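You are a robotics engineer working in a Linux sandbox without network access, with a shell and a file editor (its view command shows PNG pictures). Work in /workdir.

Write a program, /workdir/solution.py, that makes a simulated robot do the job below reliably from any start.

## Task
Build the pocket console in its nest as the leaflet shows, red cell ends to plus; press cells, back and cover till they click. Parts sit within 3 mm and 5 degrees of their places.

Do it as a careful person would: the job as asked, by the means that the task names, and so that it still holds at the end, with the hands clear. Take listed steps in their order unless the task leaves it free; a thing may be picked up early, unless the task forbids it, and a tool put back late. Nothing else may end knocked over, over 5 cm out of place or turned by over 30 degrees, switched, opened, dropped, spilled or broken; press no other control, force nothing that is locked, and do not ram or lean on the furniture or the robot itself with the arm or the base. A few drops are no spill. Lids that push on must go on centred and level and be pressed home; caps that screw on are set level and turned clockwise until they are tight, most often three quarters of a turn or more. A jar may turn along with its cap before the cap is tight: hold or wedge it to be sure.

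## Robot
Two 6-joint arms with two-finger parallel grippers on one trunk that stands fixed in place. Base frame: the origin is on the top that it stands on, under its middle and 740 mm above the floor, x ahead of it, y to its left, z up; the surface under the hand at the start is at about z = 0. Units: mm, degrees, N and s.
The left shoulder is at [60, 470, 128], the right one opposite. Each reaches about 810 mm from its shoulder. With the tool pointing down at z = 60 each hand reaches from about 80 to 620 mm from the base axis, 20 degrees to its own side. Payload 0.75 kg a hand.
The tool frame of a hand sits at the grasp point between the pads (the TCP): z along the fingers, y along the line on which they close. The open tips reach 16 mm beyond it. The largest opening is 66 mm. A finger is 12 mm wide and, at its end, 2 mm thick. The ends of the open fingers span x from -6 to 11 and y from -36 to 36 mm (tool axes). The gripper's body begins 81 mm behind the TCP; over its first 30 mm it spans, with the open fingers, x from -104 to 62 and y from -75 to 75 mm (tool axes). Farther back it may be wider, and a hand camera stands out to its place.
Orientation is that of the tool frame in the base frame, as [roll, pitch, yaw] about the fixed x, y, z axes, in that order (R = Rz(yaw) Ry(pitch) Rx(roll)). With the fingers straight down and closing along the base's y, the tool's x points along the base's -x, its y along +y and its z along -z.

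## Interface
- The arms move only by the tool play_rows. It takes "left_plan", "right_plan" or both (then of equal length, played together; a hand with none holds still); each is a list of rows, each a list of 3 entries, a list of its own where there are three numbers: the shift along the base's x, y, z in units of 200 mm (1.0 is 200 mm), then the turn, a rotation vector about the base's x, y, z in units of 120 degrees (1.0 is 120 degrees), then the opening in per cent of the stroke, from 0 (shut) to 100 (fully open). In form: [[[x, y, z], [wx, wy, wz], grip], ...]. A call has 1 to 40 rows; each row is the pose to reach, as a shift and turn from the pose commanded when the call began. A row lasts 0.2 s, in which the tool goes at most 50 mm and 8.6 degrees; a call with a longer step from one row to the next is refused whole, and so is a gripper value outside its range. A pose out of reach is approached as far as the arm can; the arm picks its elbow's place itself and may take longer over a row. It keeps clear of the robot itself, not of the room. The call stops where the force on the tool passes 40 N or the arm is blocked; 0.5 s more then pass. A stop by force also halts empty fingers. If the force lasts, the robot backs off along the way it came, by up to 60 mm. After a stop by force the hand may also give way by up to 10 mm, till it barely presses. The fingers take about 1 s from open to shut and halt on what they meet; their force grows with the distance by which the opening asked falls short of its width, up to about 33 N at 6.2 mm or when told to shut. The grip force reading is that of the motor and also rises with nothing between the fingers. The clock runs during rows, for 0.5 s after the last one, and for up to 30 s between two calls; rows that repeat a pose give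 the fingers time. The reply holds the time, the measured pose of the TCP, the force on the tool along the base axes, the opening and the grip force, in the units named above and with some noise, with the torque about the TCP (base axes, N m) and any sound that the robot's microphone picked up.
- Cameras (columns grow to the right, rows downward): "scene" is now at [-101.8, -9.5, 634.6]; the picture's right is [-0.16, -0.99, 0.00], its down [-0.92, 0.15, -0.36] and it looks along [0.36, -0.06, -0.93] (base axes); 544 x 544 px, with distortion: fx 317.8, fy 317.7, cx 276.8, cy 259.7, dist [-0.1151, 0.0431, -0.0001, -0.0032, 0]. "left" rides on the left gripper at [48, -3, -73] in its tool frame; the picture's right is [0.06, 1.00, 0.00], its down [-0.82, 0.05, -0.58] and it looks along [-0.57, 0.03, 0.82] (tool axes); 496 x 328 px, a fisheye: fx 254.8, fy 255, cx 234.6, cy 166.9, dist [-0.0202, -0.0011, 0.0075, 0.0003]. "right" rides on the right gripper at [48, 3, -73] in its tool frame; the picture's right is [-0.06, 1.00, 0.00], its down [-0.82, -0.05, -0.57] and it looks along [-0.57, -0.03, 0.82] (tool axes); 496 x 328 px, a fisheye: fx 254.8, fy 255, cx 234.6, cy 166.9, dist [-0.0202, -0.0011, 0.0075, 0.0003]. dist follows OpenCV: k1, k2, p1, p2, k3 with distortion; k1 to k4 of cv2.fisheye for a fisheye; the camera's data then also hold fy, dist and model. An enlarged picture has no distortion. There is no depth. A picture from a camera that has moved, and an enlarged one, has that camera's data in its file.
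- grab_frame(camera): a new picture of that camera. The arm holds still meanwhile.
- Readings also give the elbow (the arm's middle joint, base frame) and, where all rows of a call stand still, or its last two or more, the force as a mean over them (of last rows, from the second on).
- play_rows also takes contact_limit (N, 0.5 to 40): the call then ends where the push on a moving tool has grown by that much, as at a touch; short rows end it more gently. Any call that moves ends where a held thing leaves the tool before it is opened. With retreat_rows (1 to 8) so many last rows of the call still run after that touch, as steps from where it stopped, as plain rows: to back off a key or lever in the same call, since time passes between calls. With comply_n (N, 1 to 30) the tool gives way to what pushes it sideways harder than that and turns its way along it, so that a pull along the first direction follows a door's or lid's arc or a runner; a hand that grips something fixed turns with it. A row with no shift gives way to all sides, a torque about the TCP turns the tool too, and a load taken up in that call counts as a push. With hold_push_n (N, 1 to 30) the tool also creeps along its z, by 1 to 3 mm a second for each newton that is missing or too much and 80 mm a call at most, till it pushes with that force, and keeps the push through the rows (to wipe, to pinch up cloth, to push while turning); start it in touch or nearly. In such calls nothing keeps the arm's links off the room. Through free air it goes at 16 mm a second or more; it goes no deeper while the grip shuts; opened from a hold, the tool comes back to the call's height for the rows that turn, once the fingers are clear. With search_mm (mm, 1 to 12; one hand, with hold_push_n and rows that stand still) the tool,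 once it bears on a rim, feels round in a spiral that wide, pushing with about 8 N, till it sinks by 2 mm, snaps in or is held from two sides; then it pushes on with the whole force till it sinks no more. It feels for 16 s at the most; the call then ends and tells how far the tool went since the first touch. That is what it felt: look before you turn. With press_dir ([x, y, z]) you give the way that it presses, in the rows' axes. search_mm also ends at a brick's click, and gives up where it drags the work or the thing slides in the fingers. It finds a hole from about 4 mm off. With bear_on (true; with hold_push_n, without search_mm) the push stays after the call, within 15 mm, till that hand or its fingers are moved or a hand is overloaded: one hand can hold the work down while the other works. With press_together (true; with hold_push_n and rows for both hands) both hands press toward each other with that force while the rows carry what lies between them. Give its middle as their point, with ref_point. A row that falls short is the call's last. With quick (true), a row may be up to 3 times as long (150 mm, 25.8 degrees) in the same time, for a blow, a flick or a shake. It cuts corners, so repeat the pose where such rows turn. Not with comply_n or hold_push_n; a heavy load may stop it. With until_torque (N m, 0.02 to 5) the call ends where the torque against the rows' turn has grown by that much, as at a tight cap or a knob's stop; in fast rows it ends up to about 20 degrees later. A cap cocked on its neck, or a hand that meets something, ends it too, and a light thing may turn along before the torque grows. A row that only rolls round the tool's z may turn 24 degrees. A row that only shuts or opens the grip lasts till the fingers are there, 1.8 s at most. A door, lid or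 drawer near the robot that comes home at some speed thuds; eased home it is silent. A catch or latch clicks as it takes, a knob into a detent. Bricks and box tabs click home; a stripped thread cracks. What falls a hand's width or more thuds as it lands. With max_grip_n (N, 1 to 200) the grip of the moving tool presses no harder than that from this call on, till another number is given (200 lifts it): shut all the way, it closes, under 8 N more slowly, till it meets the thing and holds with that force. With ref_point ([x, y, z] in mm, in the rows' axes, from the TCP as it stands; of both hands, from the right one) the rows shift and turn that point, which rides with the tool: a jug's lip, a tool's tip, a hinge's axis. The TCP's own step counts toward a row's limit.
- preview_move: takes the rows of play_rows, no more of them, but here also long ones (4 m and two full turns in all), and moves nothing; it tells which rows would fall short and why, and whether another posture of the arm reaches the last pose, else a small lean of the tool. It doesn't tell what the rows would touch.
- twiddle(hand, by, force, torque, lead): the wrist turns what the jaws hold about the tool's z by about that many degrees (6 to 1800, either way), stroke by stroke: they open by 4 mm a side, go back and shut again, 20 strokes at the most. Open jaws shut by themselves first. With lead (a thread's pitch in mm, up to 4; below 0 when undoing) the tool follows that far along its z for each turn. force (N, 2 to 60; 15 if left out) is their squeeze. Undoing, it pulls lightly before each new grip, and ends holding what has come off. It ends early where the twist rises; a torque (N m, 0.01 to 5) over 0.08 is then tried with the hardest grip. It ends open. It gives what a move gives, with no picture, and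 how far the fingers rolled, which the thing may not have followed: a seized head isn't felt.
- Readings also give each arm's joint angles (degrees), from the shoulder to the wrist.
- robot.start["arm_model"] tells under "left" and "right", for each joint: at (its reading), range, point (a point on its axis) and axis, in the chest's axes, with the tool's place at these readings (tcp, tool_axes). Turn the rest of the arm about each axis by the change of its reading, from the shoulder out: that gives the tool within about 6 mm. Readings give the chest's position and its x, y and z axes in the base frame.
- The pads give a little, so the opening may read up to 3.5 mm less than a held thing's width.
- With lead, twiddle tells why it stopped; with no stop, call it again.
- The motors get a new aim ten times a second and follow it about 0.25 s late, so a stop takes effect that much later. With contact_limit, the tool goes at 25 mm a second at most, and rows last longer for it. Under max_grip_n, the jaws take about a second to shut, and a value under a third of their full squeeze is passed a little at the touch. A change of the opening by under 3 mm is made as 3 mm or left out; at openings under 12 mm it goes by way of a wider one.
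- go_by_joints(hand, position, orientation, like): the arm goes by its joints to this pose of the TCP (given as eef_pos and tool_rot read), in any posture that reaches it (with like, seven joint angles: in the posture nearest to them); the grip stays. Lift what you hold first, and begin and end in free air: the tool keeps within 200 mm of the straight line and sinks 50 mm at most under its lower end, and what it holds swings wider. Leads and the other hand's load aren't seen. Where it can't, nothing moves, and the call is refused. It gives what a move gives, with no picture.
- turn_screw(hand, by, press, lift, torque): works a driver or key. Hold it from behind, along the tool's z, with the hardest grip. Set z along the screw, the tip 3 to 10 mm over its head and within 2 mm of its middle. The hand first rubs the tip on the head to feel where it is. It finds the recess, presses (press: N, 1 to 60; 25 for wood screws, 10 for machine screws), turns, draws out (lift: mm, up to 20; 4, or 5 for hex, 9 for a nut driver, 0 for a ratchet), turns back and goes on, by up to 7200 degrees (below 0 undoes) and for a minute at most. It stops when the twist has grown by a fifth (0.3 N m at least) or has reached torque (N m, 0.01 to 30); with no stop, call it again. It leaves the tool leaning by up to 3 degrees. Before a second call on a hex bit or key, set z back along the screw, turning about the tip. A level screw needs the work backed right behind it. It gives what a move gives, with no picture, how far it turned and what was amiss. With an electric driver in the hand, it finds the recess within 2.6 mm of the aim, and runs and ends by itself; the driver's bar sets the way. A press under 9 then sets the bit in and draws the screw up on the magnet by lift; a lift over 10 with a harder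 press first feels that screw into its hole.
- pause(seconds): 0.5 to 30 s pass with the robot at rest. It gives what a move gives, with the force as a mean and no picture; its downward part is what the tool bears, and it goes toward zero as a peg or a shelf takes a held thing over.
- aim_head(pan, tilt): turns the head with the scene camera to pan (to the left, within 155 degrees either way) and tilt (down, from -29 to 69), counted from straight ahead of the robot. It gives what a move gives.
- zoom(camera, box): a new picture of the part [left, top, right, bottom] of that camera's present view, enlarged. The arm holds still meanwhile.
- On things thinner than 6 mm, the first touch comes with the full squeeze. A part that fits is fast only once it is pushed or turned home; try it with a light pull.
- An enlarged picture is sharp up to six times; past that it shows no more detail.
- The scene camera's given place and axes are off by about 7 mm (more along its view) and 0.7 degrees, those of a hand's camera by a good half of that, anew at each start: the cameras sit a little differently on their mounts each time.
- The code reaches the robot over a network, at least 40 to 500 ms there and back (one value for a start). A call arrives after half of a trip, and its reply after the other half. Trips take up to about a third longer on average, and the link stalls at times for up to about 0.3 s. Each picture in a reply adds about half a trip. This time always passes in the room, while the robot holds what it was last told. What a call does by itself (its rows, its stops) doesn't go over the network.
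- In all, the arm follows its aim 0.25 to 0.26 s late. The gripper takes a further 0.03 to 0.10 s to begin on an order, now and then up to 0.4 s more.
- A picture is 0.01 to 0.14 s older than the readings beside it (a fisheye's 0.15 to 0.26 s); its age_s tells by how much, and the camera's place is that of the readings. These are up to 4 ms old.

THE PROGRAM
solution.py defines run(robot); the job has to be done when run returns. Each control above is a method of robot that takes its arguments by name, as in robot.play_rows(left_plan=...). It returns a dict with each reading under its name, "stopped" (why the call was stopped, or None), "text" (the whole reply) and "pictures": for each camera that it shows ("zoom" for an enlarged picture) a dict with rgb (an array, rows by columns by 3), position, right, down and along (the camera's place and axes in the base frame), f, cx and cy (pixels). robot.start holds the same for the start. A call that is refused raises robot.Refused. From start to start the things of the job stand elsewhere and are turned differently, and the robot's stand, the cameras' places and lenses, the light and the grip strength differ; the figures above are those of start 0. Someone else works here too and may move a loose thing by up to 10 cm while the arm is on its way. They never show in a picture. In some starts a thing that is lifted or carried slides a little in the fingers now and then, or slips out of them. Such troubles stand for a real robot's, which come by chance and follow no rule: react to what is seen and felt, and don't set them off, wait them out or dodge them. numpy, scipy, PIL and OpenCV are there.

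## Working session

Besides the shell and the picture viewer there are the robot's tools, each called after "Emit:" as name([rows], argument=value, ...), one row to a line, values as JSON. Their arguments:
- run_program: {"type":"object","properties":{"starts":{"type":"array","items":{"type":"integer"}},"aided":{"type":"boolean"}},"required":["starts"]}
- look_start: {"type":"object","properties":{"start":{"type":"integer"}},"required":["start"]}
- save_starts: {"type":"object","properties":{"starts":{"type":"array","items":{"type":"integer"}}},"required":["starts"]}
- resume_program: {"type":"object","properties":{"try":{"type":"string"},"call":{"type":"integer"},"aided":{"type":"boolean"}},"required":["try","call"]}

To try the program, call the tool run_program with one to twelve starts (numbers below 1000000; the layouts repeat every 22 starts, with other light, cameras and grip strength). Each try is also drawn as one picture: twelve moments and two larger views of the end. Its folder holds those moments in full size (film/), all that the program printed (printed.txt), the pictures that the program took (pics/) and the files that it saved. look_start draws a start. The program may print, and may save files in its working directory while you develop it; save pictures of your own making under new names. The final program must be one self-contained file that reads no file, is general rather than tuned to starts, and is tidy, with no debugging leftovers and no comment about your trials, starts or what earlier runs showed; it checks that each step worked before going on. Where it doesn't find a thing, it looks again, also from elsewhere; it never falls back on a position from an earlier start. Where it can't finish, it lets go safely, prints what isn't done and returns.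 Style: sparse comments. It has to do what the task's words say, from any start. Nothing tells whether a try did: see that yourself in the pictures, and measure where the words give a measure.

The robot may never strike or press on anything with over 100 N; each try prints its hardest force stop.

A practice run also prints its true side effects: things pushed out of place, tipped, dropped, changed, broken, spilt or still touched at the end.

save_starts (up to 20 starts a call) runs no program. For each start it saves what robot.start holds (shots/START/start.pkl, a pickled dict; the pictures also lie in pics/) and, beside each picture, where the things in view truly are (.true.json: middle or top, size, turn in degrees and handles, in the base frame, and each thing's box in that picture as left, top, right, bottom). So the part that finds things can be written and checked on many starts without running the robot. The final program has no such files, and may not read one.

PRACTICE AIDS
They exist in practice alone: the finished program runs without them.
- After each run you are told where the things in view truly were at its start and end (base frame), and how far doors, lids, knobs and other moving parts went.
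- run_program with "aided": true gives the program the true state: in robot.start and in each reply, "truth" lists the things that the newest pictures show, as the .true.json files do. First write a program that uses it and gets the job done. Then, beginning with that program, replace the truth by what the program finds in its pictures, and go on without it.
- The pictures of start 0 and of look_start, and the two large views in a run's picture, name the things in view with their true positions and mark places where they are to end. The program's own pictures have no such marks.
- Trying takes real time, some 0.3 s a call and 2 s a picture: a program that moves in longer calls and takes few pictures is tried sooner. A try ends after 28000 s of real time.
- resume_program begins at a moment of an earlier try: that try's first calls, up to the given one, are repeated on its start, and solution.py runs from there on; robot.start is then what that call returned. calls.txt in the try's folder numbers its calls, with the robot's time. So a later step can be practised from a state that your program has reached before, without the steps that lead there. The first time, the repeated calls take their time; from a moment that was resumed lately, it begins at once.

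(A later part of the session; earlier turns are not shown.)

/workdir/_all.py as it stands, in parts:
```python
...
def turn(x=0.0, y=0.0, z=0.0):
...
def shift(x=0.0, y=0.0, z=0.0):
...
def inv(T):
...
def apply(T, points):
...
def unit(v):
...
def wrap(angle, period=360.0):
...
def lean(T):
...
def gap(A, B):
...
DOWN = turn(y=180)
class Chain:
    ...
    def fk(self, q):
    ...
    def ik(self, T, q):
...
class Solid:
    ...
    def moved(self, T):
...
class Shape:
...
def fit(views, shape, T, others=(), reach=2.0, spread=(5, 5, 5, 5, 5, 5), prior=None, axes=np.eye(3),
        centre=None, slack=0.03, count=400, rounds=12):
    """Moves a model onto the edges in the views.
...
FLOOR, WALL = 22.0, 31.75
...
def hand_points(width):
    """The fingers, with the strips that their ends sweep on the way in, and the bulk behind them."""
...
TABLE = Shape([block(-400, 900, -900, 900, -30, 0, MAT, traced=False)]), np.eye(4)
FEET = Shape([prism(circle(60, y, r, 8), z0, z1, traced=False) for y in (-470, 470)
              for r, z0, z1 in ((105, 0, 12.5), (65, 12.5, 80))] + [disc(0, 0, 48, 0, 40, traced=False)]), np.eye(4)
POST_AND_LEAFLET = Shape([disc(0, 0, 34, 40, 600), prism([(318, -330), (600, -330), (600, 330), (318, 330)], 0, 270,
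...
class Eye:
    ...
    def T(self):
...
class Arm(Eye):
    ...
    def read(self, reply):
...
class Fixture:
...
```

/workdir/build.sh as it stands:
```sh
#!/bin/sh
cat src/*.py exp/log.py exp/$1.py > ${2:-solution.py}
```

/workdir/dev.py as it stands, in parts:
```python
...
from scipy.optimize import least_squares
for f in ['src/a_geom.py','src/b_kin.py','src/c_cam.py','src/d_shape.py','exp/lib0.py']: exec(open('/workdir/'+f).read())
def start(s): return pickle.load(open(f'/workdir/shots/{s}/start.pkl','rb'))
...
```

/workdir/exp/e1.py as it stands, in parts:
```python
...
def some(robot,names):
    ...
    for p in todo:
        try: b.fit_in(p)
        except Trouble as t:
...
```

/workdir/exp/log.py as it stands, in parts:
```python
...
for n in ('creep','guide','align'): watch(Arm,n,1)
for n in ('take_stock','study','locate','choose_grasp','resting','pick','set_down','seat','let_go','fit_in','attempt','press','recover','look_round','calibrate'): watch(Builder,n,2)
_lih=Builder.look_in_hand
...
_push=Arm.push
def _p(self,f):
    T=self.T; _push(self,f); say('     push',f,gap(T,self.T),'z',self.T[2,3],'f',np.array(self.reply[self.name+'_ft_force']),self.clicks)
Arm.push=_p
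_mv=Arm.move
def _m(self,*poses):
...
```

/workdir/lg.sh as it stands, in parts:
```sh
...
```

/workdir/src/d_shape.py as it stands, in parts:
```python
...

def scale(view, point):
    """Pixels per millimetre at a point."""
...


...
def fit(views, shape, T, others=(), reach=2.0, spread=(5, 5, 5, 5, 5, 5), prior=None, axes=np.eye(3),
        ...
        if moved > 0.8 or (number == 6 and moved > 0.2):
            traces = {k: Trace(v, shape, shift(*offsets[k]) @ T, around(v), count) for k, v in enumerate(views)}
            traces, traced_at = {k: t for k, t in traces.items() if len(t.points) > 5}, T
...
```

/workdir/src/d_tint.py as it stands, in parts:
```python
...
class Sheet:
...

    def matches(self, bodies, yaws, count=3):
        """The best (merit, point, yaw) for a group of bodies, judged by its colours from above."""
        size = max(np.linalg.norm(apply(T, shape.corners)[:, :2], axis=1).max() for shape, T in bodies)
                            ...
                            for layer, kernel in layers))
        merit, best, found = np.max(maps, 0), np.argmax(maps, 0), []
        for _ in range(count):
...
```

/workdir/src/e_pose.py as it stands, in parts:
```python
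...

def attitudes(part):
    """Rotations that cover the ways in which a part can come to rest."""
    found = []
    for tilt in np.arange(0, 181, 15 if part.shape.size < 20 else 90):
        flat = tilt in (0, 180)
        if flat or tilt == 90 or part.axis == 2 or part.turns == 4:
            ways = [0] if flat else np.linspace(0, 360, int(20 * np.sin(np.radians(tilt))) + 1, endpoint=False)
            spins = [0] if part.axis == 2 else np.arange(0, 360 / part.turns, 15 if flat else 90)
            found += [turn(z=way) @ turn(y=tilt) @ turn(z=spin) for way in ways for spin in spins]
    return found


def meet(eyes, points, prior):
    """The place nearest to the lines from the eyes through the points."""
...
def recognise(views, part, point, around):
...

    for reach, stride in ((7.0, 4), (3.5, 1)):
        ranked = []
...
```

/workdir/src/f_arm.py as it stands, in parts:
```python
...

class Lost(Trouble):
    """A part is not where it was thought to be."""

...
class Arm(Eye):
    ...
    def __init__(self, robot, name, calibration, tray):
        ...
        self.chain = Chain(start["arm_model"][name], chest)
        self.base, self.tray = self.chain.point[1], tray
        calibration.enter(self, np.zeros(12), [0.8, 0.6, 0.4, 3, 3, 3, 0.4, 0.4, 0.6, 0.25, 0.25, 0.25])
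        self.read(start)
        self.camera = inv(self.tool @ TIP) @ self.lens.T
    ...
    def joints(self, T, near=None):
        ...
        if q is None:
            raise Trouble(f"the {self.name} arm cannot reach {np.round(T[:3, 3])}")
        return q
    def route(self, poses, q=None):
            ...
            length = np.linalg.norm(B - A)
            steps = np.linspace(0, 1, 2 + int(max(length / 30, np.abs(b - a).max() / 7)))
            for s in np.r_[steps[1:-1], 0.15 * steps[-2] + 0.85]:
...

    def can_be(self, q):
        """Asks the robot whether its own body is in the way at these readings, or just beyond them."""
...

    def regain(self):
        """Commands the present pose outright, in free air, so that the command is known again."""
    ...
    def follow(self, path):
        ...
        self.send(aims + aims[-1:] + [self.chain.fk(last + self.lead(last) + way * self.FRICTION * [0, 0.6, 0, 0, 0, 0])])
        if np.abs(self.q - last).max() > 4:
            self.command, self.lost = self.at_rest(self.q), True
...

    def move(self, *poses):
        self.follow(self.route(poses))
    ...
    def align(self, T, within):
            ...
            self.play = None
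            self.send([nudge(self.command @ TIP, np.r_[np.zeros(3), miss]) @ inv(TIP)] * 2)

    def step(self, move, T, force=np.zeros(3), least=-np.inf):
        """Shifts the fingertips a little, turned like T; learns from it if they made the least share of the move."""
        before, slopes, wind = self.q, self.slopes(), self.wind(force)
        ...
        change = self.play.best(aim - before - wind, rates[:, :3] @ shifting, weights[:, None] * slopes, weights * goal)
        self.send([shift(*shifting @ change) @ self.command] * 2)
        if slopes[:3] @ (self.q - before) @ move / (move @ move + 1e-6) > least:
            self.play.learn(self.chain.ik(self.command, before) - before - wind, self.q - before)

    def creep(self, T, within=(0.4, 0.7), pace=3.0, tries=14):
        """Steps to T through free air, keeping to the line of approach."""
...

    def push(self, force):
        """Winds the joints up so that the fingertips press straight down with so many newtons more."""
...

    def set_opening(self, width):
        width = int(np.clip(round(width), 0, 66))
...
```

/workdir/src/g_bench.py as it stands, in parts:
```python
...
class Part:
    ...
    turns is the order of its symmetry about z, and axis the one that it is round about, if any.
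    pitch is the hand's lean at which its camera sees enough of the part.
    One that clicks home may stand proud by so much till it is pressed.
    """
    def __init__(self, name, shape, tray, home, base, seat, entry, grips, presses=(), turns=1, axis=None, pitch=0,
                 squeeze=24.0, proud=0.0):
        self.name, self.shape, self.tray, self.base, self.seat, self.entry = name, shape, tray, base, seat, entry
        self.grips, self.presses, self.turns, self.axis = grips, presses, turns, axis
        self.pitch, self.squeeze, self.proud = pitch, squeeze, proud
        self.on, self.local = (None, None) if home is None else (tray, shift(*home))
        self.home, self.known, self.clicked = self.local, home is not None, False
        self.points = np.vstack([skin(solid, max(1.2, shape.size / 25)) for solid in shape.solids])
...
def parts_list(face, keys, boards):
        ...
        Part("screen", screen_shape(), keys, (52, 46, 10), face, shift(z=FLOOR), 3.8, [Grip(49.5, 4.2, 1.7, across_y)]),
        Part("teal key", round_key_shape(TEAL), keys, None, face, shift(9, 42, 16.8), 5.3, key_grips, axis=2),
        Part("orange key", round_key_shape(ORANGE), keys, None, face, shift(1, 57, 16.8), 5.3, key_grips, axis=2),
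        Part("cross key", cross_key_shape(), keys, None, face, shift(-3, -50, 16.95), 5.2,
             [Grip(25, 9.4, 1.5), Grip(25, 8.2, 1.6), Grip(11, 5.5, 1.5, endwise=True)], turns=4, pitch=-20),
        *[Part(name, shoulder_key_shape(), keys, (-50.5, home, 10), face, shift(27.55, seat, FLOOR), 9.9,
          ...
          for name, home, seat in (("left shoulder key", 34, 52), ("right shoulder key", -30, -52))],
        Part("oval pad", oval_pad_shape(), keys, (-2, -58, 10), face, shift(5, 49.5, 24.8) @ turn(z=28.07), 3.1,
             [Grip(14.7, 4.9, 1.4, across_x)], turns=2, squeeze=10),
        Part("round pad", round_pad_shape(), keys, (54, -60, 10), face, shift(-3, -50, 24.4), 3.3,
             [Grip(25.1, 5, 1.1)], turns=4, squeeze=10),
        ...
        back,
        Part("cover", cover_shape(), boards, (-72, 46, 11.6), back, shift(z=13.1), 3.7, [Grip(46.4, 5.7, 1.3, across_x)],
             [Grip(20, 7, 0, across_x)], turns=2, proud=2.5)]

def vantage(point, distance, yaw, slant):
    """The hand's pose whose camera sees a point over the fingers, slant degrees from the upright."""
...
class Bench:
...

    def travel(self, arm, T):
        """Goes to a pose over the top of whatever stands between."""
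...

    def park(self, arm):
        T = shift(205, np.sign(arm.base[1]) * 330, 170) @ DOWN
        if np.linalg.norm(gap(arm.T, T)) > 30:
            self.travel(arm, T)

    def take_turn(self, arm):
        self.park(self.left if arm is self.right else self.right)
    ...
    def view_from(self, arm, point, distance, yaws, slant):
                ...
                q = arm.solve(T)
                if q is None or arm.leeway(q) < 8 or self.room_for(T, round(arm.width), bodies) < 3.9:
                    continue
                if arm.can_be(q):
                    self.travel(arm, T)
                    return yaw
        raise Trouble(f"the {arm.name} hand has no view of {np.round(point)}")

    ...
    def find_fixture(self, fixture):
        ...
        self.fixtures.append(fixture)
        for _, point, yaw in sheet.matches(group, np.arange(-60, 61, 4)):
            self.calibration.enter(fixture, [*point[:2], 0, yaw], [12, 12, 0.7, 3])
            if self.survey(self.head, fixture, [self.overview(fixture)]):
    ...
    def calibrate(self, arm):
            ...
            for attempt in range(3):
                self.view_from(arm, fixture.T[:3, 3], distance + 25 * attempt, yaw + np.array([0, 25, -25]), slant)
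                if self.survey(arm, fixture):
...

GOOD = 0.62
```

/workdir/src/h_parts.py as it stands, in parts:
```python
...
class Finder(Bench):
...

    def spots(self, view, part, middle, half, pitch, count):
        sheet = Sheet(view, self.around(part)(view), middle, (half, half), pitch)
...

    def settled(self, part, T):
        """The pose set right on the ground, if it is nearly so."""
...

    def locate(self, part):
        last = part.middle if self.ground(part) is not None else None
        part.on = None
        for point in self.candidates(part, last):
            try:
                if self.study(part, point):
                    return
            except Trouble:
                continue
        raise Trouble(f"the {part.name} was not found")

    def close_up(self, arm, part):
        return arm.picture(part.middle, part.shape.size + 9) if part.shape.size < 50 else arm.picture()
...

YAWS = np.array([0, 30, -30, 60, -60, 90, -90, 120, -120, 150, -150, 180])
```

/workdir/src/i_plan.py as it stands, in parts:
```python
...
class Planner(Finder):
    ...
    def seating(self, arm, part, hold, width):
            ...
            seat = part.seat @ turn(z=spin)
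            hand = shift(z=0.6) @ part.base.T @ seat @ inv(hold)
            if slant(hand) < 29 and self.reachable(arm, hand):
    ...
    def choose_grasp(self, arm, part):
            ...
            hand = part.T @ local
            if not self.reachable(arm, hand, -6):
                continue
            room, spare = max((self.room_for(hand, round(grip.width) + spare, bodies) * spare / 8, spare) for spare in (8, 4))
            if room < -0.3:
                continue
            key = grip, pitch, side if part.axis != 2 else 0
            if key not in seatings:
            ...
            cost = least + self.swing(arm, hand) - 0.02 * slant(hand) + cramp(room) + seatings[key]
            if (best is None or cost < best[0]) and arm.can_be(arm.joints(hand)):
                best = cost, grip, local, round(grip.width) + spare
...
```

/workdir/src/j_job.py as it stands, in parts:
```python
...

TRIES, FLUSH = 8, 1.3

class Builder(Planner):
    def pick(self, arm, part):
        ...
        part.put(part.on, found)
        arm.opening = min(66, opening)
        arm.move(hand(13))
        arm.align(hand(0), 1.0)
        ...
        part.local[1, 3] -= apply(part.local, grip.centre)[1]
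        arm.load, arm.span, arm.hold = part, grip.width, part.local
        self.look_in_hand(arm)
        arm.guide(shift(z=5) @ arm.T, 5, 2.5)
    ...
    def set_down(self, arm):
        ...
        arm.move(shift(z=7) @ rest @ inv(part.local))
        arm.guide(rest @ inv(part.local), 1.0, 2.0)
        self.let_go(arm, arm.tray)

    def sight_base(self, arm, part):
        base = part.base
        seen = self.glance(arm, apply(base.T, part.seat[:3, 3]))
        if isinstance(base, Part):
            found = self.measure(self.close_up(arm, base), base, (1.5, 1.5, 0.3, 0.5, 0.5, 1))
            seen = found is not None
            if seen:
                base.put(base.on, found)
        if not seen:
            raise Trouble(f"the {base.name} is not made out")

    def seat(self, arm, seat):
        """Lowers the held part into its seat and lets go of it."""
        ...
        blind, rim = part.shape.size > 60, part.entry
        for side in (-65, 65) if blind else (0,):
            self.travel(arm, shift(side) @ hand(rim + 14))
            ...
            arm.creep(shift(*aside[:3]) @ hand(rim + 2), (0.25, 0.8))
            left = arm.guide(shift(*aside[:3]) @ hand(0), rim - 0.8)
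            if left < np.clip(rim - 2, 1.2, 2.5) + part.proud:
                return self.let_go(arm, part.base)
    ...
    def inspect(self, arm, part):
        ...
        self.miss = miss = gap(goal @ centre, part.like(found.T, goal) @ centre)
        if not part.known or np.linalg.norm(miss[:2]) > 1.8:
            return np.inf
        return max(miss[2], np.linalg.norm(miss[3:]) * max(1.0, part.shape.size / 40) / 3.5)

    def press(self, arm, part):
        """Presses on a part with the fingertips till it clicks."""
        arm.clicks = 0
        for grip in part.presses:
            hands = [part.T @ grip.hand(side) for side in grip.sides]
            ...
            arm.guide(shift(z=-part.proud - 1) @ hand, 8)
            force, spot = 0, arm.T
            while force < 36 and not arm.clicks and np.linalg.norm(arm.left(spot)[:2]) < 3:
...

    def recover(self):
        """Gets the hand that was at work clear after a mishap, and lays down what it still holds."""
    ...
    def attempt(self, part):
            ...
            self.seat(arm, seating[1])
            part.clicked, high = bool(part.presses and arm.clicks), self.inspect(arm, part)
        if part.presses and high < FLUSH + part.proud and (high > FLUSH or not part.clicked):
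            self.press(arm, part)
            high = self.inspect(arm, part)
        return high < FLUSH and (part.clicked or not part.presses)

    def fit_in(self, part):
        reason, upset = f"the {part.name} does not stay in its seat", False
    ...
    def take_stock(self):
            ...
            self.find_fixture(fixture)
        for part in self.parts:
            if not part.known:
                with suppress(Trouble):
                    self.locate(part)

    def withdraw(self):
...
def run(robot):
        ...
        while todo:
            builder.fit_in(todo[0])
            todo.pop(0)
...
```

```bash
cd /workdir && ./lg.sh 020_start5 0 9999 | grep -n "pick left back" | head -3; ./lg.sh 020_start5 0 9999 | grep "back" | head -12; cat > t2.py <<'E'
exec(open('dev2.py').read())
import collections
# scores of recognitions
for run in sorted(glob.glob('runs/020_start*')):
    L=runlog(run); s=''
    F=[l for l in L['log'] if l['kind']=='fit' and len(l['views'])==3]
    G=collections.OrderedDict()
    for f in F: G.setdefault((f['name'],tuple(f['views'])),[]).append(f)
    for (n,v),fs in G.items():
        f=max(fs,key=lambda f:f['score']*min(1,f['count']/40)); s+=' %s%.2f/%d'%(n[:2],f['score'],f['count'])
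    print(run[9:],s)
E
python t2.py
```

```text
103: 210+20 #56 pick left back [16] -> None
130: 268+25 #71 pick left back [15] -> None
157: 331+27 #86 pick left back [17] -> None
 210+0 #53 choose_grasp left back [0] -> (grip57.8/10 <0.0 0.0 8.0 l180> 66)
 210+20 #56 pick left back [16] -> None
 210+24 #58 attempt back [17] -> !! the face is not made out
 236+0 #58 resting left back [0] -> <238.6 197.7 4.5 l0>
 257+12 #68 study back [238.08 199.11 12.76] [3] -> True
 257+12 #68 locate back [3] -> None
 268+0 #68 choose_grasp left back [0] -> (grip57.8/10 <0.0 0.0 8.0 l180> 66)
 268+25 #71 pick left back [15] -> None
 257+41 #73 attempt back [19] -> !! the face is not made out
 300+0 #73 resting left back [0] -> <238.8 197.1 4.5 l0>
 320+12 #83 study back [238.51 197.86 12.53] [3] -> True
 320+12 #83 locate back [3] -> None
start0  sp0.93/528 te0.78/299 or0.81/265 cr0.53/187 sp0.94/532 cr0.79/225 cr0.78/248
start12  sp0.87/555 te0.75/268 or0.74/275 cr0.84/243 or0.83/302
start13  ba0.97/452 ba0.97/476 ba0.97/460
start15  sp0.83/359 te0.77/289 or0.84/298 cr0.81/249 sp0.87/362 sp0.87/365 sp0.87/371
start16  or0.80/327 cr0.79/243 sp0.66/453 sp0.95/520 sp0.93/524 te0.86/235 te0.79/294 or0.79/284 or0.67/249 cr0.79/239 cr0.80/239 cr0.79/248
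start17  sp0.95/522 te0.77/279 or0.88/295 cr0.82/239 te0.81/270 te0.83/296 or0.77/299
start3  sp0.93/509 te0.68/252 or0.75/249 cr0.82/250 te0.82/292 or0.84/285 ov0.34/34 ov0.26/332 ov0.29/275 ov0.37/246 ov0.00/0 ov0.27/389 ov0.34/304 ov0.00/0 ov0.29/275 ov0.39/73 ov0.48/96 ov0.46/49
start4  sp0.94/525 te0.65/291 cr0.79/222 sp0.94/525 te0.78/288 or0.88/235
start5  ba0.96/564 ba0.97/557 ba0.95/507
start7  bo0.83/541 bo0.84/568 ba0.90/477 ba0.93/461 ba0.94/449
start8  sp0.88/540 te0.80/299 or0.81/296 cr0.79/236 sp0.90/545 sp0.90/553
start9  sp0.31/521 sp0.46/370 sp0.42/342 sp0.30/524 sp0.34/519 sp0.32/368 sp0.00/0 sp0.20/384 sp0.00/0 te0.82/299 or0.86/294 cr0.80/248 sp0.00/0 sp0.22/309 sp0.43/323 sp0.00/0 sp0.20/412 sp0.37/401
```

```bash
cd /workdir && cat > t2.py <<'E'
exec(open('dev2.py').read())
ims=[]
for run,ns in (('020_start5',[58,73]),('020_start13',None),('020_start7',None)):
    L=runlog(run)
    if ns is None: ns=[l['views'][0] for l in L['log'] if l['kind']=='fit' and l['name']=='face' and l['count']<41][:1]
    for n in ns:
        v=getview(L,n); W=v.world; F=W['face']; loc=inv(F)@W['board']
        sh=Shape(SHAPES['face'].solids+[s.moved(loc) for s in SHAPES['board'].solids])
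        for shape,wo in ((SHAPES['face'],('face',)),(sh,('face','board'))):
          for c in (400,1600):
            f=fit([v],shape,F,world(v,*wo),2.0,(2,2,1.5,1,1,1),count=c); print(run,n,len(wo),c,round(f.score,2),int(f.count),gap(F@shift(z=32),f.T@shift(z=32)),np.sqrt(np.diag(f.doubt)) if f.doubt is not None else None)
        g=fit([v],NEST,F,[b for b in world(v) if b[0] is not NEST],2.0,(2,2,1.5,1,1,1)); print('   nest',round(g.score,2),int(g.count),gap(F@shift(z=32),g.T@shift(z=32)))
        ims.append(overlay(v,[(sh,f.T)],world(v,'face','board'),k=1.4,count=1600,gain=1.3))
out(ims,2)
E
python t2.py
```

```text
020_start5 58 1 400 0.89 29 [ 0.11  0.18 -0.14 -0.02 -0.05 -0.07] [0.6  0.38 0.67 0.65 0.76 0.56]
020_start5 58 1 1600 0.93 74 [ 0.03  0.36  0.18 -0.3   0.33 -0.22] [0.47 0.25 0.54 0.53 0.6  0.43]
020_start5 58 2 400 0.74 143 [-0.8  -0.08  0.72 -0.08 -0.41 -0.28] [0.28 0.18 0.43 0.4  0.48 0.25]
020_start5 58 2 1600 0.71 558 [-0.95 -0.17  0.78  0.02 -0.57 -0.19] [0.29 0.16 0.43 0.39 0.45 0.26]
   nest 0.7 165 [ 0.55 -0.25  0.56  0.28  0.83 -0.01]
020_start5 73 1 400 0.94 27 [ 0.18 -0.12 -0.07 -0.2   0.29 -0.06] [0.55 0.34 0.57 0.58 0.8  0.5 ]
020_start5 73 1 1600 0.91 82 [ 0.28 -0.08 -0.14 -0.28  0.44 -0.28] [0.45 0.27 0.4  0.48 0.7  0.42]
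020_start5 73 2 400 0.71 126 [-0.78 -0.32  0.62  0.12 -0.47 -0.08] [0.3  0.15 0.42 0.36 0.47 0.26]
020_start5 73 2 1600 0.82 562 [-0.6  -0.35  0.37  0.07 -0.48 -0.08] [0.24 0.14 0.37 0.33 0.45 0.21]
   nest 0.66 165 [ 0.68 -0.33  0.32  0.27  0.85  0.  ]
020_start13 84 1 400 0.86 35 [-0.8   0.03  0.02 -0.02  0.16 -0.21] [0.66 0.42 0.63 0.74 0.92 0.61]
020_start13 84 1 1600 0.86 96 [-0.41  0.2  -0.24 -0.17  0.55 -0.21] [0.45 0.3  0.43 0.58 0.79 0.48]
020_start13 84 2 400 0.74 109 [-0.45  0.09 -0.16 -0.15  0.06  0.12] [0.27 0.14 0.4  0.34 0.49 0.25]
020_start13 84 2 1600 0.76 454 [-0.39  0.05 -0.23 -0.15  0.12  0.01] [0.25 0.12 0.37 0.32 0.48 0.23]
   nest 0.66 165 [ 0.23 -0.8   0.52 -0.22  0.47 -0.29]Traceback (most recent call last):
  File "/workdir/t2.py", line 7, in <module>
    v=getview(L,n); W=v.world; F=W['face']; loc=inv(F)@W['board']
                                                       ~^^^^^^^^^
KeyError: 'board'
```

View /workdir/v/a.png

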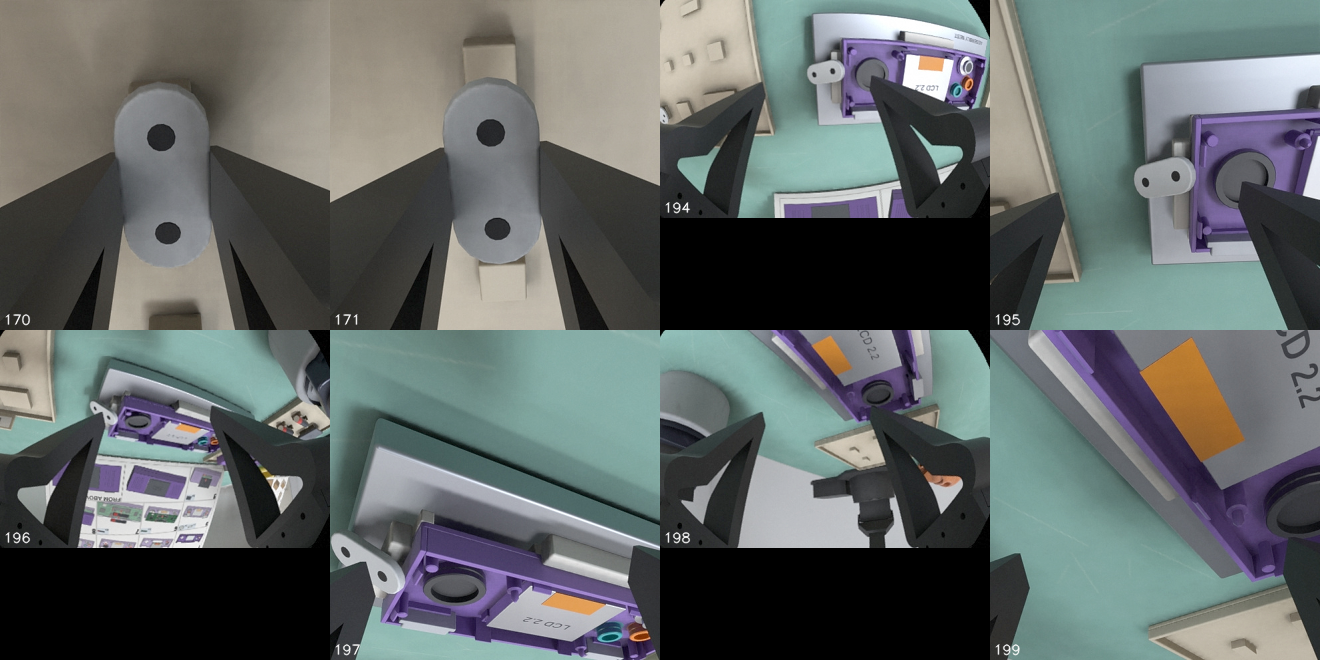

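```bash
cd /workdir && grep -h SITS runs/020_start*/say.txt | sed 's/.*SITS //; s/\[/ /g; s/\]/ /g; s/left //; s/right //; s/far //; s/near //; s/ key//; s/ pad//' | sort | awk '{printf "%s %s | %.1f %.1f %.1f | %.0f %.0f %.0f | %s%s\n",$1,$2,$3,$4,$5,$6,$7,$8,$9,$10}' | pr -2 -t -w 130
```

```text
board 0.94 | 0.7 -0.0 0.9 | 0 -0 -0 | 0.9,0.91			 orange 1.42 | 0.5 -0.4 1.3 | 2 4 -0 | 0.86,0.85
board 1.07 | 0.3 0.3 1.1 | 0 0 0 | 0.83,0.83			 orange 1.51 | -0.5 0.7 1.5 | 2 3 -0 | 0.62,0.65
board 1.15 | -0.1 0.6 1.1 | -0 -0 0 | 0.85,0.86			 orange 1.71 | 0.9 -0.3 0.4 | -0 6 0 | 0.25,0.82
cell 0.12 | 0.3 -0.1 -0.3 | -0 -0 0 | 0.93,0.93			 oval 1.14 | 0.2 0.6 1.1 | 0 -0 -0 | 0.98,0.98
cell 0.2 | -0.2 0.7 -0.3 | -0 -0 1 | 0.86,0.84			 round 1.03 | -1.1 1.0 1.0 | 0 0 -2 | 0.9,0.9
cell 0.34 | 0.7 -0.3 0.3 | -1 -0 0 | 0.89,0.92			 round 1.27 | -0.3 1.0 1.3 | 0 -0 -1 | 0.9,0.9
cell 0.36 | 0.3 -0.7 0.2 | -1 -0 -0 | 0.9,0.89			 screen 0.75 | 0.0 -0.1 0.8 | 0 -1 0 | 0.8,0.8
cell 0.73 | 0.7 -1.1 0.3 | -3 -0 0 | 0.83,0.73			 screen 0.94 | -0.3 0.1 0.9 | -0 -0 0 | 0.79,0.79
cell 0.89 | 0.4 -0.3 0.9 | -1 0 0 | 0.94,0.81			 shoulder 0.7 | 0.1 0.4 0.3 | -0 -2 -1 | 0.74,0.76
cell 1.71 | -1.1 -0.2 1.7 | -1 -0 -0 | 0.8,0.78			 shoulder 0.72 | 0.2 -0.2 0.3 | 0 -2 0 | 0.75,0.74
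cell 1.75 | -1.3 -0.3 1.8 | -1 -0 -1 | 0.7,0.76			 shoulder 0.75 | 0.2 0.3 0.5 | 0 -3 -1 | 0.74,0.75
cell 1.81 | -1.2 -0.1 1.8 | -1 -0 -1 | 0.8,0.82			 shoulder 0.79 | -0.5 -0.1 0.3 | 0 -3 0 | 0.77,0.76
cell 2.06 | -0.7 -1.1 2.1 | -5 -0 -0 | 0.71,0.77		 speaker 0.05 | 0.2 0.7 0.0 | 0 -0 0 | 0.94,0.95
cell 2.32 | -1.4 0.0 2.3 | -0 0 -0 | 0.75,0.78			 speaker 0.19 | -0.2 0.2 0.2 | 0 -0 0 | 0.98,0.95
cross 0.35 | -0.3 0.1 0.3 | -1 1 0 | 0.78,0.79			 speaker 0.31 | 0.2 0.5 0.3 | 0 -0 -0 | 0.95,0.96
cross 0.36 | -0.0 -0.1 0.3 | -1 0 0 | 0.79,0.79			 speaker 0.91 | 0.0 0.1 0.9 | 0 0 0 | 0.97,0.97
cross 0.38 | -0.1 0.2 0.2 | -1 1 -0 | 0.8,0.8			 speaker 0.97 | 0.2 0.0 1.0 | 0 0 -0 | 0.97,0.97
cross 0.39 | 0.2 0.0 0.4 | 1 1 1 | 0.93,0.93			 speaker 0.97 | 0.3 0.1 1.0 | 0 -0 0 | 0.97,0.97
cross 0.43 | -0.1 0.2 0.4 | -1 0 -0 | 0.8,0.79			 speaker 1.11 | 0.1 0.8 1.1 | -0 0 -0 | 0.98,0.97
cross 0.45 | 0.0 0.3 0.5 | -1 0 0 | 0.85,0.85			 teal 0.2 | 0.1 -0.1 0.2 | -0 1 -0 | 0.72,0.69
cross 0.56 | 0.6 -0.2 0.6 | 0 -1 -0 | 0.91,0.92			 teal 0.46 | 0.3 0.2 0.5 | 0 1 -0 | 0.72,0.71
orange 0.35 | 0.4 0.5 0.0 | 1 -1 0 | 0.83,0.83			 teal 0.8 | -0.5 -0.2 -0.3 | -2 1 0 | 0.72,0.77
orange 0.36 | 0.4 -0.1 0.2 | 1 -0 0 | 0.86,0.87			 teal 0.89 | -0.4 -0.4 0.4 | -3 -1 0 | 0.69,0.7
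orange 0.37 | -0.3 0.4 -0.0 | 1 0 -0 | 0.87,0.86		 teal 0.9 | -0.2 0.2 0.2 | -2 -2 0 | 0.73,0.73
orange 0.42 | -0.5 -0.1 0.1 | 1 0 -0 | 0.83,0.83		 teal 0.94 | -0.0 -0.6 0.8 | -2 -2 0 | 0.69,0.72
orange 0.48 | -0.4 0.0 0.5 | 1 -0 -0 | 0.86,0.87		 teal 1.0 | -0.3 -0.6 0.6 | -3 -2 0 | 0.72,0.73
orange 0.57 | 0.0 -0.1 0.6 | 1 -0 0 | 0.83,0.89			 teal 1.01 | -0.4 -0.8 0.4 | -3 -0 -0 | 0.7,0.71
orange 0.59 | -0.2 0.6 0.6 | 1 -0 -0 | 0.86,0.87		 teal 1.1 | 0.1 -0.5 1.1 | -2 -1 0 | 0.71,0.7
orange 0.63 | -0.4 0.2 0.6 | 1 0 0 | 0.86,0.86
```

```bash
cd /workdir && python - <<'E'
import re
def sub(f,a,b,n=1):
    s=open('src/'+f).read(); assert s.count(a)>=1,(f,a); assert n!=1 or s.count(a)==1,(f,a,s.count(a)); open('src/'+f,'w').write(s.replace(a,b))
def cut(f,a,b,new):
    s=open('src/'+f).read(); i=s.index(a); j=s.index(b,i) if b else len(s); open('src/'+f,'w').write(s[:i]+new+s[j:])

# denser trace
sub('d_shape.py','''def scale(view, point):''','''def trace_in(view, shape, T, others, count):
    """A trace that is drawn more densely if little of the model shows."""
    trace = Trace(view, shape, T, others, count)
    return trace if len(trace.points) > count / 3 else Trace(view, shape, T, others, 4 * count)


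def scale(view, point):''')
sub('d_shape.py','traces = {k: Trace(v, shape,','traces = {k: trace_in(v, shape,')

# sheet
sub('d_tint.py','''    def matches(self, bodies, yaws, count=3):
        """The best (merit, point, yaw) for a group of bodies, judged by its colours from above."""''','''    def merit(self, bodies, yaws):
        """How well each spot matches a group of bodies, judged by its colours from above, and at which yaw."""''')
cut('d_tint.py','        merit, best, found = np.max(maps, 0)',None,'''        return np.max(maps, 0), np.asarray(yaws)[np.argmax(maps, 0)]

    def peaks(self, merit, apart, count):
        merit, found = merit.copy(), []
        for _ in range(count):
            found.append(np.unravel_index(merit.argmax(), merit.shape))
            merit[np.linalg.norm(self.points - self.points[found[-1]], axis=-1) < apart] = -1
        return found

    def behind(self, merit, points):
        """The merit of the spots that lie in line with the points."""
        corner = self.points[0, 0]
        spots = self.eye + (points - self.eye) * (corner[2] - self.eye[2]) / (points[:, 2:] - self.eye[2])
        return ndimage.map_coordinates(merit, (spots - corner)[:, :2].T / self.pitch, order=1)
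''')

# attitudes
cut('e_pose.py','def attitudes(part):','def meet(','''def attitudes(part):
    """Rotations that cover the ways in which a part can come to rest."""
    found, fine = [], part.axis == 2 or part.turns == 4
    for tilt in np.arange(0, 181, 15) if fine else (0, 25, 50, 90, 180) if part.shape.size < 25 else (0, 18, 180):
        ways = 1 + int((20 if fine else 13) * abs(np.sin(np.radians(tilt))) + 1e-6)
        pitch = 15 if ways == 1 else 90 if fine or tilt == 90 else 22.5
        spins = [0] if part.axis == 2 else np.arange(0, 360 / part.turns, pitch)
        found += [turn(z=way) @ turn(y=tilt) @ turn(z=spin)
                  for way in np.arange(ways) * 360 / ways for spin in spins]
    return found


''')
sub('e_pose.py','for reach, stride in ((7.0, 4), (3.5, 1)):','for reach, stride in ((7.0, 5), (3.5, 1)):')

# arm
sub('f_arm.py','int(max(length / 30, np.abs(b - a).max() / 7))','int(max(length / (14 if self.load else 30), np.abs(b - a).max() / 7))')
cut('f_arm.py','    def can_be(self, q):','    def regain(self):','''    def can_follow(self, path):
        """Asks the robot whether its own body is out of the way along these readings, and just beside them."""
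        rows, turned = [], np.zeros(3)
        for q in path[::-1 - len(path) // 40][::-1]:
            T = self.at_rest(q)
            margin = np.r_[3 * unit((self.base - T[:3, 3])[:2]), -2] * min(1.0, np.abs(q - self.q).max() / 30)
            d = gap(self.command, shift(*margin) @ T)
            turned = min(d[3:], d[3:] - 360 * unit(d[3:]), key=lambda same: np.linalg.norm(same - turned))
            rows.append([(d[:3] / 200).tolist(), (turned / 120).tolist(), self.opening / 0.66])
        return "fall short" not in self.robot.preview_move(**{self.name + "_plan": rows})["text"]

    def keep_up(self, aim):
        if np.abs(self.q - aim).max() > 4:
            self.command, self.lost = self.at_rest(self.q), True
            raise Trouble(f"the {self.name} arm fell short")

''')
cut('f_arm.py','        if np.abs(self.q - last).max() > 4:','    def move(self','''        self.keep_up(last)

''')
sub('f_arm.py','''@ inv(TIP)] * 2)

    def step''','''@ inv(TIP)] * 2)
            self.keep_up(self.chain.ik(self.command, self.q))

    def step''')
sub('f_arm.py','''        self.send([shift(*shifting @ change) @ self.command] * 2)
        if slopes[:3] @ (self.q - before) @ move / (move @ move + 1e-6) > least:
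            self.play.learn(self.chain.ik(self.command, before) - before - wind, self.q - before)''','''        self.send([shift(*shifting @ change) @ self.command] * 2)
        aim = self.chain.ik(self.command, before) - wind
        self.keep_up(aim - self.lead(before))
        if slopes[:3] @ (self.q - before) @ move / (move @ move + 1e-6) > least:
            self.play.learn(aim - before, self.q - before)''')
cut('f_arm.py','    def push(self, force):','    def set_opening','''    def push(self):
        """Winds the joints up so that the fingertips press straight down by some newtons more."""
        aim = self.chain.ik(self.command, self.q)
        self.send([self.chain.fk(aim + self.wind([0, 0, -force])) for force in (1.0, 2.0, 3.0)])

''')

# bench
sub('g_bench.py','''    pitch is the hand's lean at which its camera sees enough of the part.
    One that clicks home may stand proud by so much till it is pressed.''','''    pitch is the hand's lean at which its camera sees enough of the part, and drop the last bit that it slides in by itself.
    One that clicks home may stand proud by so much till it is pressed.''')
sub('g_bench.py','squeeze=24.0, proud=0.0):','squeeze=24.0, drop=0.0, proud=0.0):')
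sub('g_bench.py','self.pitch, self.squeeze, self.proud = pitch, squeeze, proud','self.pitch, self.squeeze, self.drop, self.proud = pitch, squeeze, drop, proud')
sub('g_bench.py','5.3, key_grips, axis=2)','5.3, key_grips, axis=2, drop=2)',2)
sub('g_bench.py','turns=4, pitch=-20)','turns=4, pitch=-20, drop=1)')
sub('g_bench.py','shift(5, 49.5, 24.8) @ turn(z=28.07), 3.1','shift(5, 49.5, 25.3) @ turn(z=28.07), 2.6')
sub('g_bench.py','shift(-3, -50, 24.4), 3.3','shift(-3, -50, 24.9), 2.8')
sub('g_bench.py','(-72, 46, 11.6), back, shift(z=13.1), 3.7','(-72, 46, 11.6), face, shift(z=WALL + 13.1), 3.7')
cut('g_bench.py','    def travel(self, arm, T):','    def park(','''    def way(self, arm, T, *onward):
        """Joint readings that lead to a pose over the top of whatever stands between, if one can go on from there."""
        points = np.vstack(hand_points(round(arm.width)) + ((apply(arm.load.local, arm.load.points),) if arm.load else ()))
        a, b = arm.T[:2, 3], T[:2, 3]
        line = np.linspace(a, b, 2 + int(np.linalg.norm(b - a) / 15))
        reach, top = 45 + (arm.load.shape.size if arm.load else 0), 13.0
        for shape, P in self.bodies(arm.load)[2:]:
            near = cdist(apply(P, shape.middles)[:, :2], line).min(1) < shape.radii + reach
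            top = max([top] + [apply(P, np.r_[s.low, s.high])[:, 2].max() for s, n in zip(shape.solids, near) if n])
        for floor, via in ((0, []), (70, []), (110, []), (160, []), (110, [arm.stand_by])):
            rises = [max(0.0, top + 8 - apply(P, points)[:, 2].min(), floor - P[2, 3]) for P in (arm.T, T)]
            up, over = ([arm.above(P, rise)] * int(rise > 1) for P, rise in zip((arm.T, T), rises))
            with suppress(Trouble):
                path = arm.route(up + via + over + [T])
                rooms = [self.room_for(arm.posed(q=q), round(arm.width), [TABLE, FEET]) for q in [arm.q] + path]
                if min(rooms) > min(rooms[0], rooms[-1], 2) - 1 and arm.can_follow(path + arm.route(onward, path[-1])):
                    return path
        return None

    def travel(self, arm, T):
        path = self.way(arm, T)
        if path is None:
            raise Trouble(f"the {arm.name} hand has no way to {np.round(T[:3, 3])}")
        arm.follow(path)
        if arm.lost:
            arm.regain()

''')
cut('g_bench.py','    def park(self, arm):','    def take_turn','''    def park(self, arm):
        if np.linalg.norm(gap(arm.T, arm.stand_by)) > 30:
            self.travel(arm, arm.stand_by)

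''')
sub('f_arm.py','''        self.base, self.tray = self.chain.point[1], tray
''','''        self.base, self.tray = self.chain.point[1], tray
        self.stand_by = shift(205, np.sign(self.base[1]) * 330, 170) @ DOWN
''')
sub('g_bench.py','''                if q is None or arm.leeway(q) < 8 or self.room_for(T, round(arm.width), bodies) < 3.9:
                    continue
                if arm.can_be(q):
                    self.travel(arm, T)
                    return yaw''','''                if q is not None and arm.leeway(q) > 8 and self.room_for(T, round(arm.width), bodies) > 3.9:
                    with suppress(NoWay):
                        self.travel(arm, T)
                        return yaw''')
sub('g_bench.py','raise Trouble(f"the {arm.name} hand has no way','raise NoWay(f"the {arm.name} hand has no way')
sub('g_bench.py','raise Trouble(f"the {arm.name} hand has no view','raise NoWay(f"the {arm.name} hand has no view')
sub('f_arm.py','''class Lost(Trouble):
    """A part is not where it was thought to be."""''','''class NoWay(Trouble):
    """A move was not begun, because it cannot be made."""''')
sub('f_arm.py','raise Trouble(f"the {self.name} arm cannot reach','raise NoWay(f"the {self.name} arm cannot reach')
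sub('g_bench.py','''            with suppress(Trouble):
                path = arm.route(up''','''            with suppress(NoWay):
                path = arm.route(up''')
sub('g_bench.py','yaw + np.array([0, 25, -25]), slant','yaw + YAWS, slant')
sub('g_bench.py','''        for _, point, yaw in sheet.matches(group, np.arange(-60, 61, 4)):
            self.calibration.enter(fixture, [*point[:2], 0, yaw], [12, 12, 0.7, 3])''','''        merit, yaw = sheet.merit(group, np.arange(-60, 61, 4))
        for spot in sheet.peaks(merit, fixture.shape.size, 3):
            self.calibration.enter(fixture, [*sheet.points[spot][:2], 0, yaw[spot]], [12, 12, 0.7, 3])''')
sub('g_bench.py','''

GOOD = 0.62
''','')
sub('g_bench.py','''def vantage(''','''GOOD = 0.62
YAWS = np.array([0, 30, -30, 60, -60, 90, -90, 120, -120, 150, -150, 180])


def vantage(''')

# finder
cut('h_parts.py','''

YAWS = np.array''',None,'')
cut('h_parts.py','    def spots(self','    def settled(','''    def colours(self, view, part, middle, half, pitch):
        """A view laid out round a point, and how much each spot in it looks like the part."""
        sheet = Sheet(view, self.around(part)(view) + [POST_AND_LEAFLET], middle, (half, half), pitch)
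        yaws = [0] if part.axis == 2 or part.turns == 4 else np.arange(0, 360 / part.turns, 10)
        return sheet, sheet.merit([(part.shape, shift(*-part.shape.middle))], yaws)[0]

    def spots(self, view, part, middle, half, pitch, count):
        sheet, merit = self.colours(view, part, middle, half, pitch)
        return [(merit[k], sheet.points[k]) for k in sheet.peaks(merit, part.shape.size + 3, count) if merit[k] > 0.1]

    def candidates(self, part, last):
        """Places where a part may be: near its last, as the head sees the bench, and as the hands do."""
        if last is not None:
            yield last
        origin, seen = part.tray.T[:3, 3] if last is None else last, []
        fixtures = sorted(self.fixtures, key=lambda fixture: np.linalg.norm(fixture.T[:3, 3] - origin))
        self.look_round()
        for fixture in fixtures:
            middle = fixture.T[:3, 3] + [0, 0, 20 if fixture is self.face else 10]
            seen += self.spots(self.head.picture(middle, 170), part, middle, 160, 1.2, 3)
        reach = 130 if last is None else 40
        seen.sort(key=lambda spot: 0.003 * max(0.0, np.linalg.norm(spot[1] - origin) - reach) - spot[0])
        yield from [point for _, point in seen[:5]]
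        for fixture, (x, y) in product(fixtures, ((0, 0), (-60, -60), (60, -60), (60, 60), (-60, 60))):
            middle = fixture.T[:3, 3] + [x, y, 10]
            arm = self.arm_for(part, middle)
            with suppress(NoWay):
                self.take_turn(arm)
                self.view_from(arm, middle, 220, YAWS + (180 if x < 0 else 0), 20)
                yield from [point for _, point in self.spots(arm.picture(), part, middle, 110, 1.0, 1)]

    def resting_places(self, part, point):
        """Places round a point where the middle of a part can lie, and how likely each one is."""
        size, eye = part.shape.size, np.r_[point[:2], 5000]
        grid = lattice(np.r_[point[:2], 0], (30 + size / 2,) * 2, 2.0)
        ground = 5000 - cast(self.bodies(part), eye, unit(grid - eye).reshape(-1, 3))[0].reshape(grid.shape[:2])
        propped = ndimage.maximum_filter(ground, int(size))
        places = grid[:, :, None] + np.outer(np.arange(3, 60, 2.5), [0, 0, 1])
        rest = places[..., 2] - (part.shape.middle[2] - part.shape.corners[:, 2].min())
        amiss = np.maximum(0, np.maximum(ground[..., None] - rest, (rest - propped[..., None]) / 2))
        amiss += 0.1 * np.abs(rest - ground[..., None])
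        away = np.linalg.norm((places - point)[..., :2], axis=-1)
        chance = np.exp(-0.5 * (amiss / 3) ** 2 - 0.5 * (away / (12 + size / 3)) ** 2)
        return places[chance > 0.02], chance[chance > 0.02]

    def study(self, part, point):
        """Looks at a place from several sides, and takes note of the part if it is there."""
        arm, size = self.arm_for(part, point), part.shape.size
        self.take_turn(arm)
        arm.set_opening(66)
        places, chance = self.resting_places(part, point)
        views, yaws, votes = [], [], 0
        for slant in (15, 50, 50):
            order = sorted(YAWS, key=lambda yaw: -min([100] + [abs(wrap(yaw - other)) for other in yaws[1:]]))
            yaws.append(self.view_from(arm, point, 100 + 2 * size, order, slant))
            self.glance(arm, point)
            half = 2 * size + (14 if views else 30)
            views.append(arm.picture(point, half))
            sheet, merit = self.colours(views[-1], part, point, half, size / 14)
            votes = votes + sheet.behind(np.maximum(merit, 0), places) * chance
            point = places[votes.argmax()]
            if votes.max() < 0.04:
                return False
        found = recognise(views, part, point, self.around(part))
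        T = found.T
        sunk = self.clearance(apply(T, part.points), [(self.face.shape, self.face.T)]) < -1.5
        if found.score < GOOD - 0.04 or found.count < 80 or sunk:
            return False
        if part.axis == 1:
            T = part.like(T, turn(z=np.degrees(np.arctan2(-T[0, 1], T[1, 1]))))
        part.put(self.nearest(point), self.settled(part, T))
        part.known = True
        return True

''')
cut('h_parts.py','    def locate(self, part):','    def close_up','''    def locate(self, part):
        last, empty = part.middle if self.ground(part) is not None else None, []
        part.on = None
        for point in self.candidates(part, last):
            if all(np.linalg.norm((point - other)[:2]) > 12 for other in empty):
                with suppress(Trouble):
                    if self.study(part, point):
                        return
                    empty.append(point)
        raise Trouble(f"the {part.name} was not found")

''')

# planner
sub('i_plan.py','hand = shift(z=0.6) @ part.base.T','hand = shift(z=0.5 + part.drop) @ part.base.T')
sub('i_plan.py','''            if not self.reachable(arm, hand, -6):
                continue''','''            if not self.reachable(arm, hand, -2):
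                continue''')
sub('i_plan.py','''            if room < -0.3:
                continue
            key''','''            if room < -0.8:
                continue
            key''')
sub('i_plan.py','''            if (best is None or cost < best[0]) and arm.can_be(arm.joints(hand)):''','''            cost += 8 * (room < -0.3) + sum(np.linalg.norm(gap(hand, other)) < 20 for other in part.misses)
            if (best is None or cost < best[0]) and self.way(arm, hand @ shift(z=-24), hand):''')
sub('g_bench.py','self.home, self.known, self.clicked = self.local, home is not None, False','self.home, self.known, self.clicked, self.misses = self.local, home is not None, False, []')

# job
sub('j_job.py','TRIES, FLUSH = 8, 1.3','TRIES, FLUSH = 8, 1.8')
sub('j_job.py','''        arm.opening = min(66, opening)
        arm.move(hand(13))''','''        part.misses.append(hand(0))
        arm.opening = min(66, opening)
        arm.move(hand(13))''')
sub('j_job.py','''        arm.load, arm.span, arm.hold = part, grip.width, part.local
''','''        part.misses.pop()
        arm.load, arm.span, arm.hold = part, grip.width, part.local
''')
sub('j_job.py','''        arm.guide(rest @ inv(part.local), 1.0, 2.0)
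        self.let_go(arm, arm.tray)
''','''        arm.guide(rest @ inv(part.local), 1.0, 2.0)
        if 55 < lean(rest) < 125 and part.topples:
            self.roll_over(arm)
        self.let_go(arm, arm.tray)

    def roll_over(self, arm):
        """Tips a part that stands on its rim towards upright, letting it swivel between the fingers."""
        part = arm.load
        arm.squeeze = 2.0
        arm.send([arm.command] * 5)
        forward, start = unit(part.T[:3, 2] * [-1, -1, 0]), arm.T
        for share in np.arange(1, 7) / 6:
            goal = shift(*0.75 * share * part.shape.size * forward) @ shift(z=-1.5 - 2.5 * share) @ start
            arm.step(np.clip(arm.left(goal), -2, 2), goal, least=np.inf)
''')
sub('j_job.py','''            left = arm.guide(shift(*aside[:3]) @ hand(0), rim - 0.8)
            if left < np.clip(rim - 2, 1.2, 2.5) + part.proud:''','''            left = part.drop + arm.guide(shift(*aside[:3]) @ hand(part.drop), rim - 0.8 - part.drop)
            if left < np.clip(rim - 2, 1.2, 2.5) + part.drop / 2 + part.proud:''')
sub('j_job.py','for side in (-65, 65) if blind else (0,):','for side in (-55, 55) if blind else (0,):')
sub('j_job.py','np.linalg.norm(miss[:2]) > 1.8:','np.linalg.norm(miss[:2]) > 2 + part.proud / 4:')
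sub('j_job.py','max(1.0, part.shape.size / 40) / 3.5)','max(1.0, part.shape.size / 40) / 3)')
cut('j_job.py','            force, spot = 0, arm.T','    def recover(self)','''            spot, arm.clicks = arm.T, 0
            with suppress(Trouble):  # the robot's own stop on force ends the hardest press
                for _ in range(12):
                    if not arm.clicks and np.linalg.norm(arm.left(spot)[:2]) < 3:
                        arm.push()
            part.clicked |= arm.clicks > 0
            arm.move(shift(z=20) @ arm.T)

''')
sub('j_job.py','''        """Presses on a part with the fingertips till it clicks."""
        arm.clicks = 0
''','''        """Presses on a part with the fingertips till it clicks."""
''')
cut('j_job.py','            part.clicked, high = bool(','    def fit_in','''            part.clicked, high = bool(part.presses and arm.clicks), self.inspect(arm, part)
        if part.presses and not part.clicked and high < FLUSH + part.proud:
            self.press(arm, part)
            high = self.inspect(arm, part)
        return part.clicked and high < 3 if part.presses else high < FLUSH

''')
sub('j_job.py','''        for part in self.parts:
            if not part.known:
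                with suppress(Trouble):
                    self.locate(part)
''','''        for part in reversed(self.parts):
            if not part.known:
                with suppress(Trouble):
                    self.locate(part)

    def finish(self, part):
        """Fits a part; once the back is on, it counts as one piece with the face."""
        self.fit_in(part)
        if part.name == "back":
            self.face.shape = Shape(self.face.shape.solids + [solid.moved(part.seat) for solid in part.shape.solids])
            part.on = None
''')
sub('j_job.py','builder.fit_in(todo[0])','builder.finish(todo[0])')
sub('j_job.py','if 55 < lean(rest) < 125 and part.topples:','if 55 < lean(rest) < 125 and part.name == "speaker":')

s=open('exp/log.py').read()
s=s.replace('''def _p(self,f):
    T=self.T; _push(self,f); say('     push',f,gap''','''def _p(self):
    T=self.T; _push(self); say('     push',gap''')
s=s.replace("'recover','look_round','calibrate')","'recover','look_round','calibrate','roll_over')")
s=s.replace("_mv=Arm.move","""_cf=Arm.can_follow
def _c(self,path):
    pm=self.robot.preview_move; box=[]
    class R:
        def preview_move(s,**k): r=pm(**k); box.append(r['text']); return r
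    robot,self.robot=self.robot,R()
    try: r=_cf(self,path)
    finally: self.robot=robot
    if not r: say('     ORACLE',len(path),round(min(map(self.leeway,path))),self.posed(q=path[-1])[:3,3].round(),box[0][28:130])
    return r
Arm.can_follow=_c
_mv=Arm.move""")
open('exp/log.py','w').write(s)
s=open('exp/e1.py').read().replace('b.fit_in(p)','b.finish(p)'); open('exp/e1.py','w').write(s)
E
grep -n "can_be\|matches(\|Lost" src/*.py
```

```text
(no output)
```

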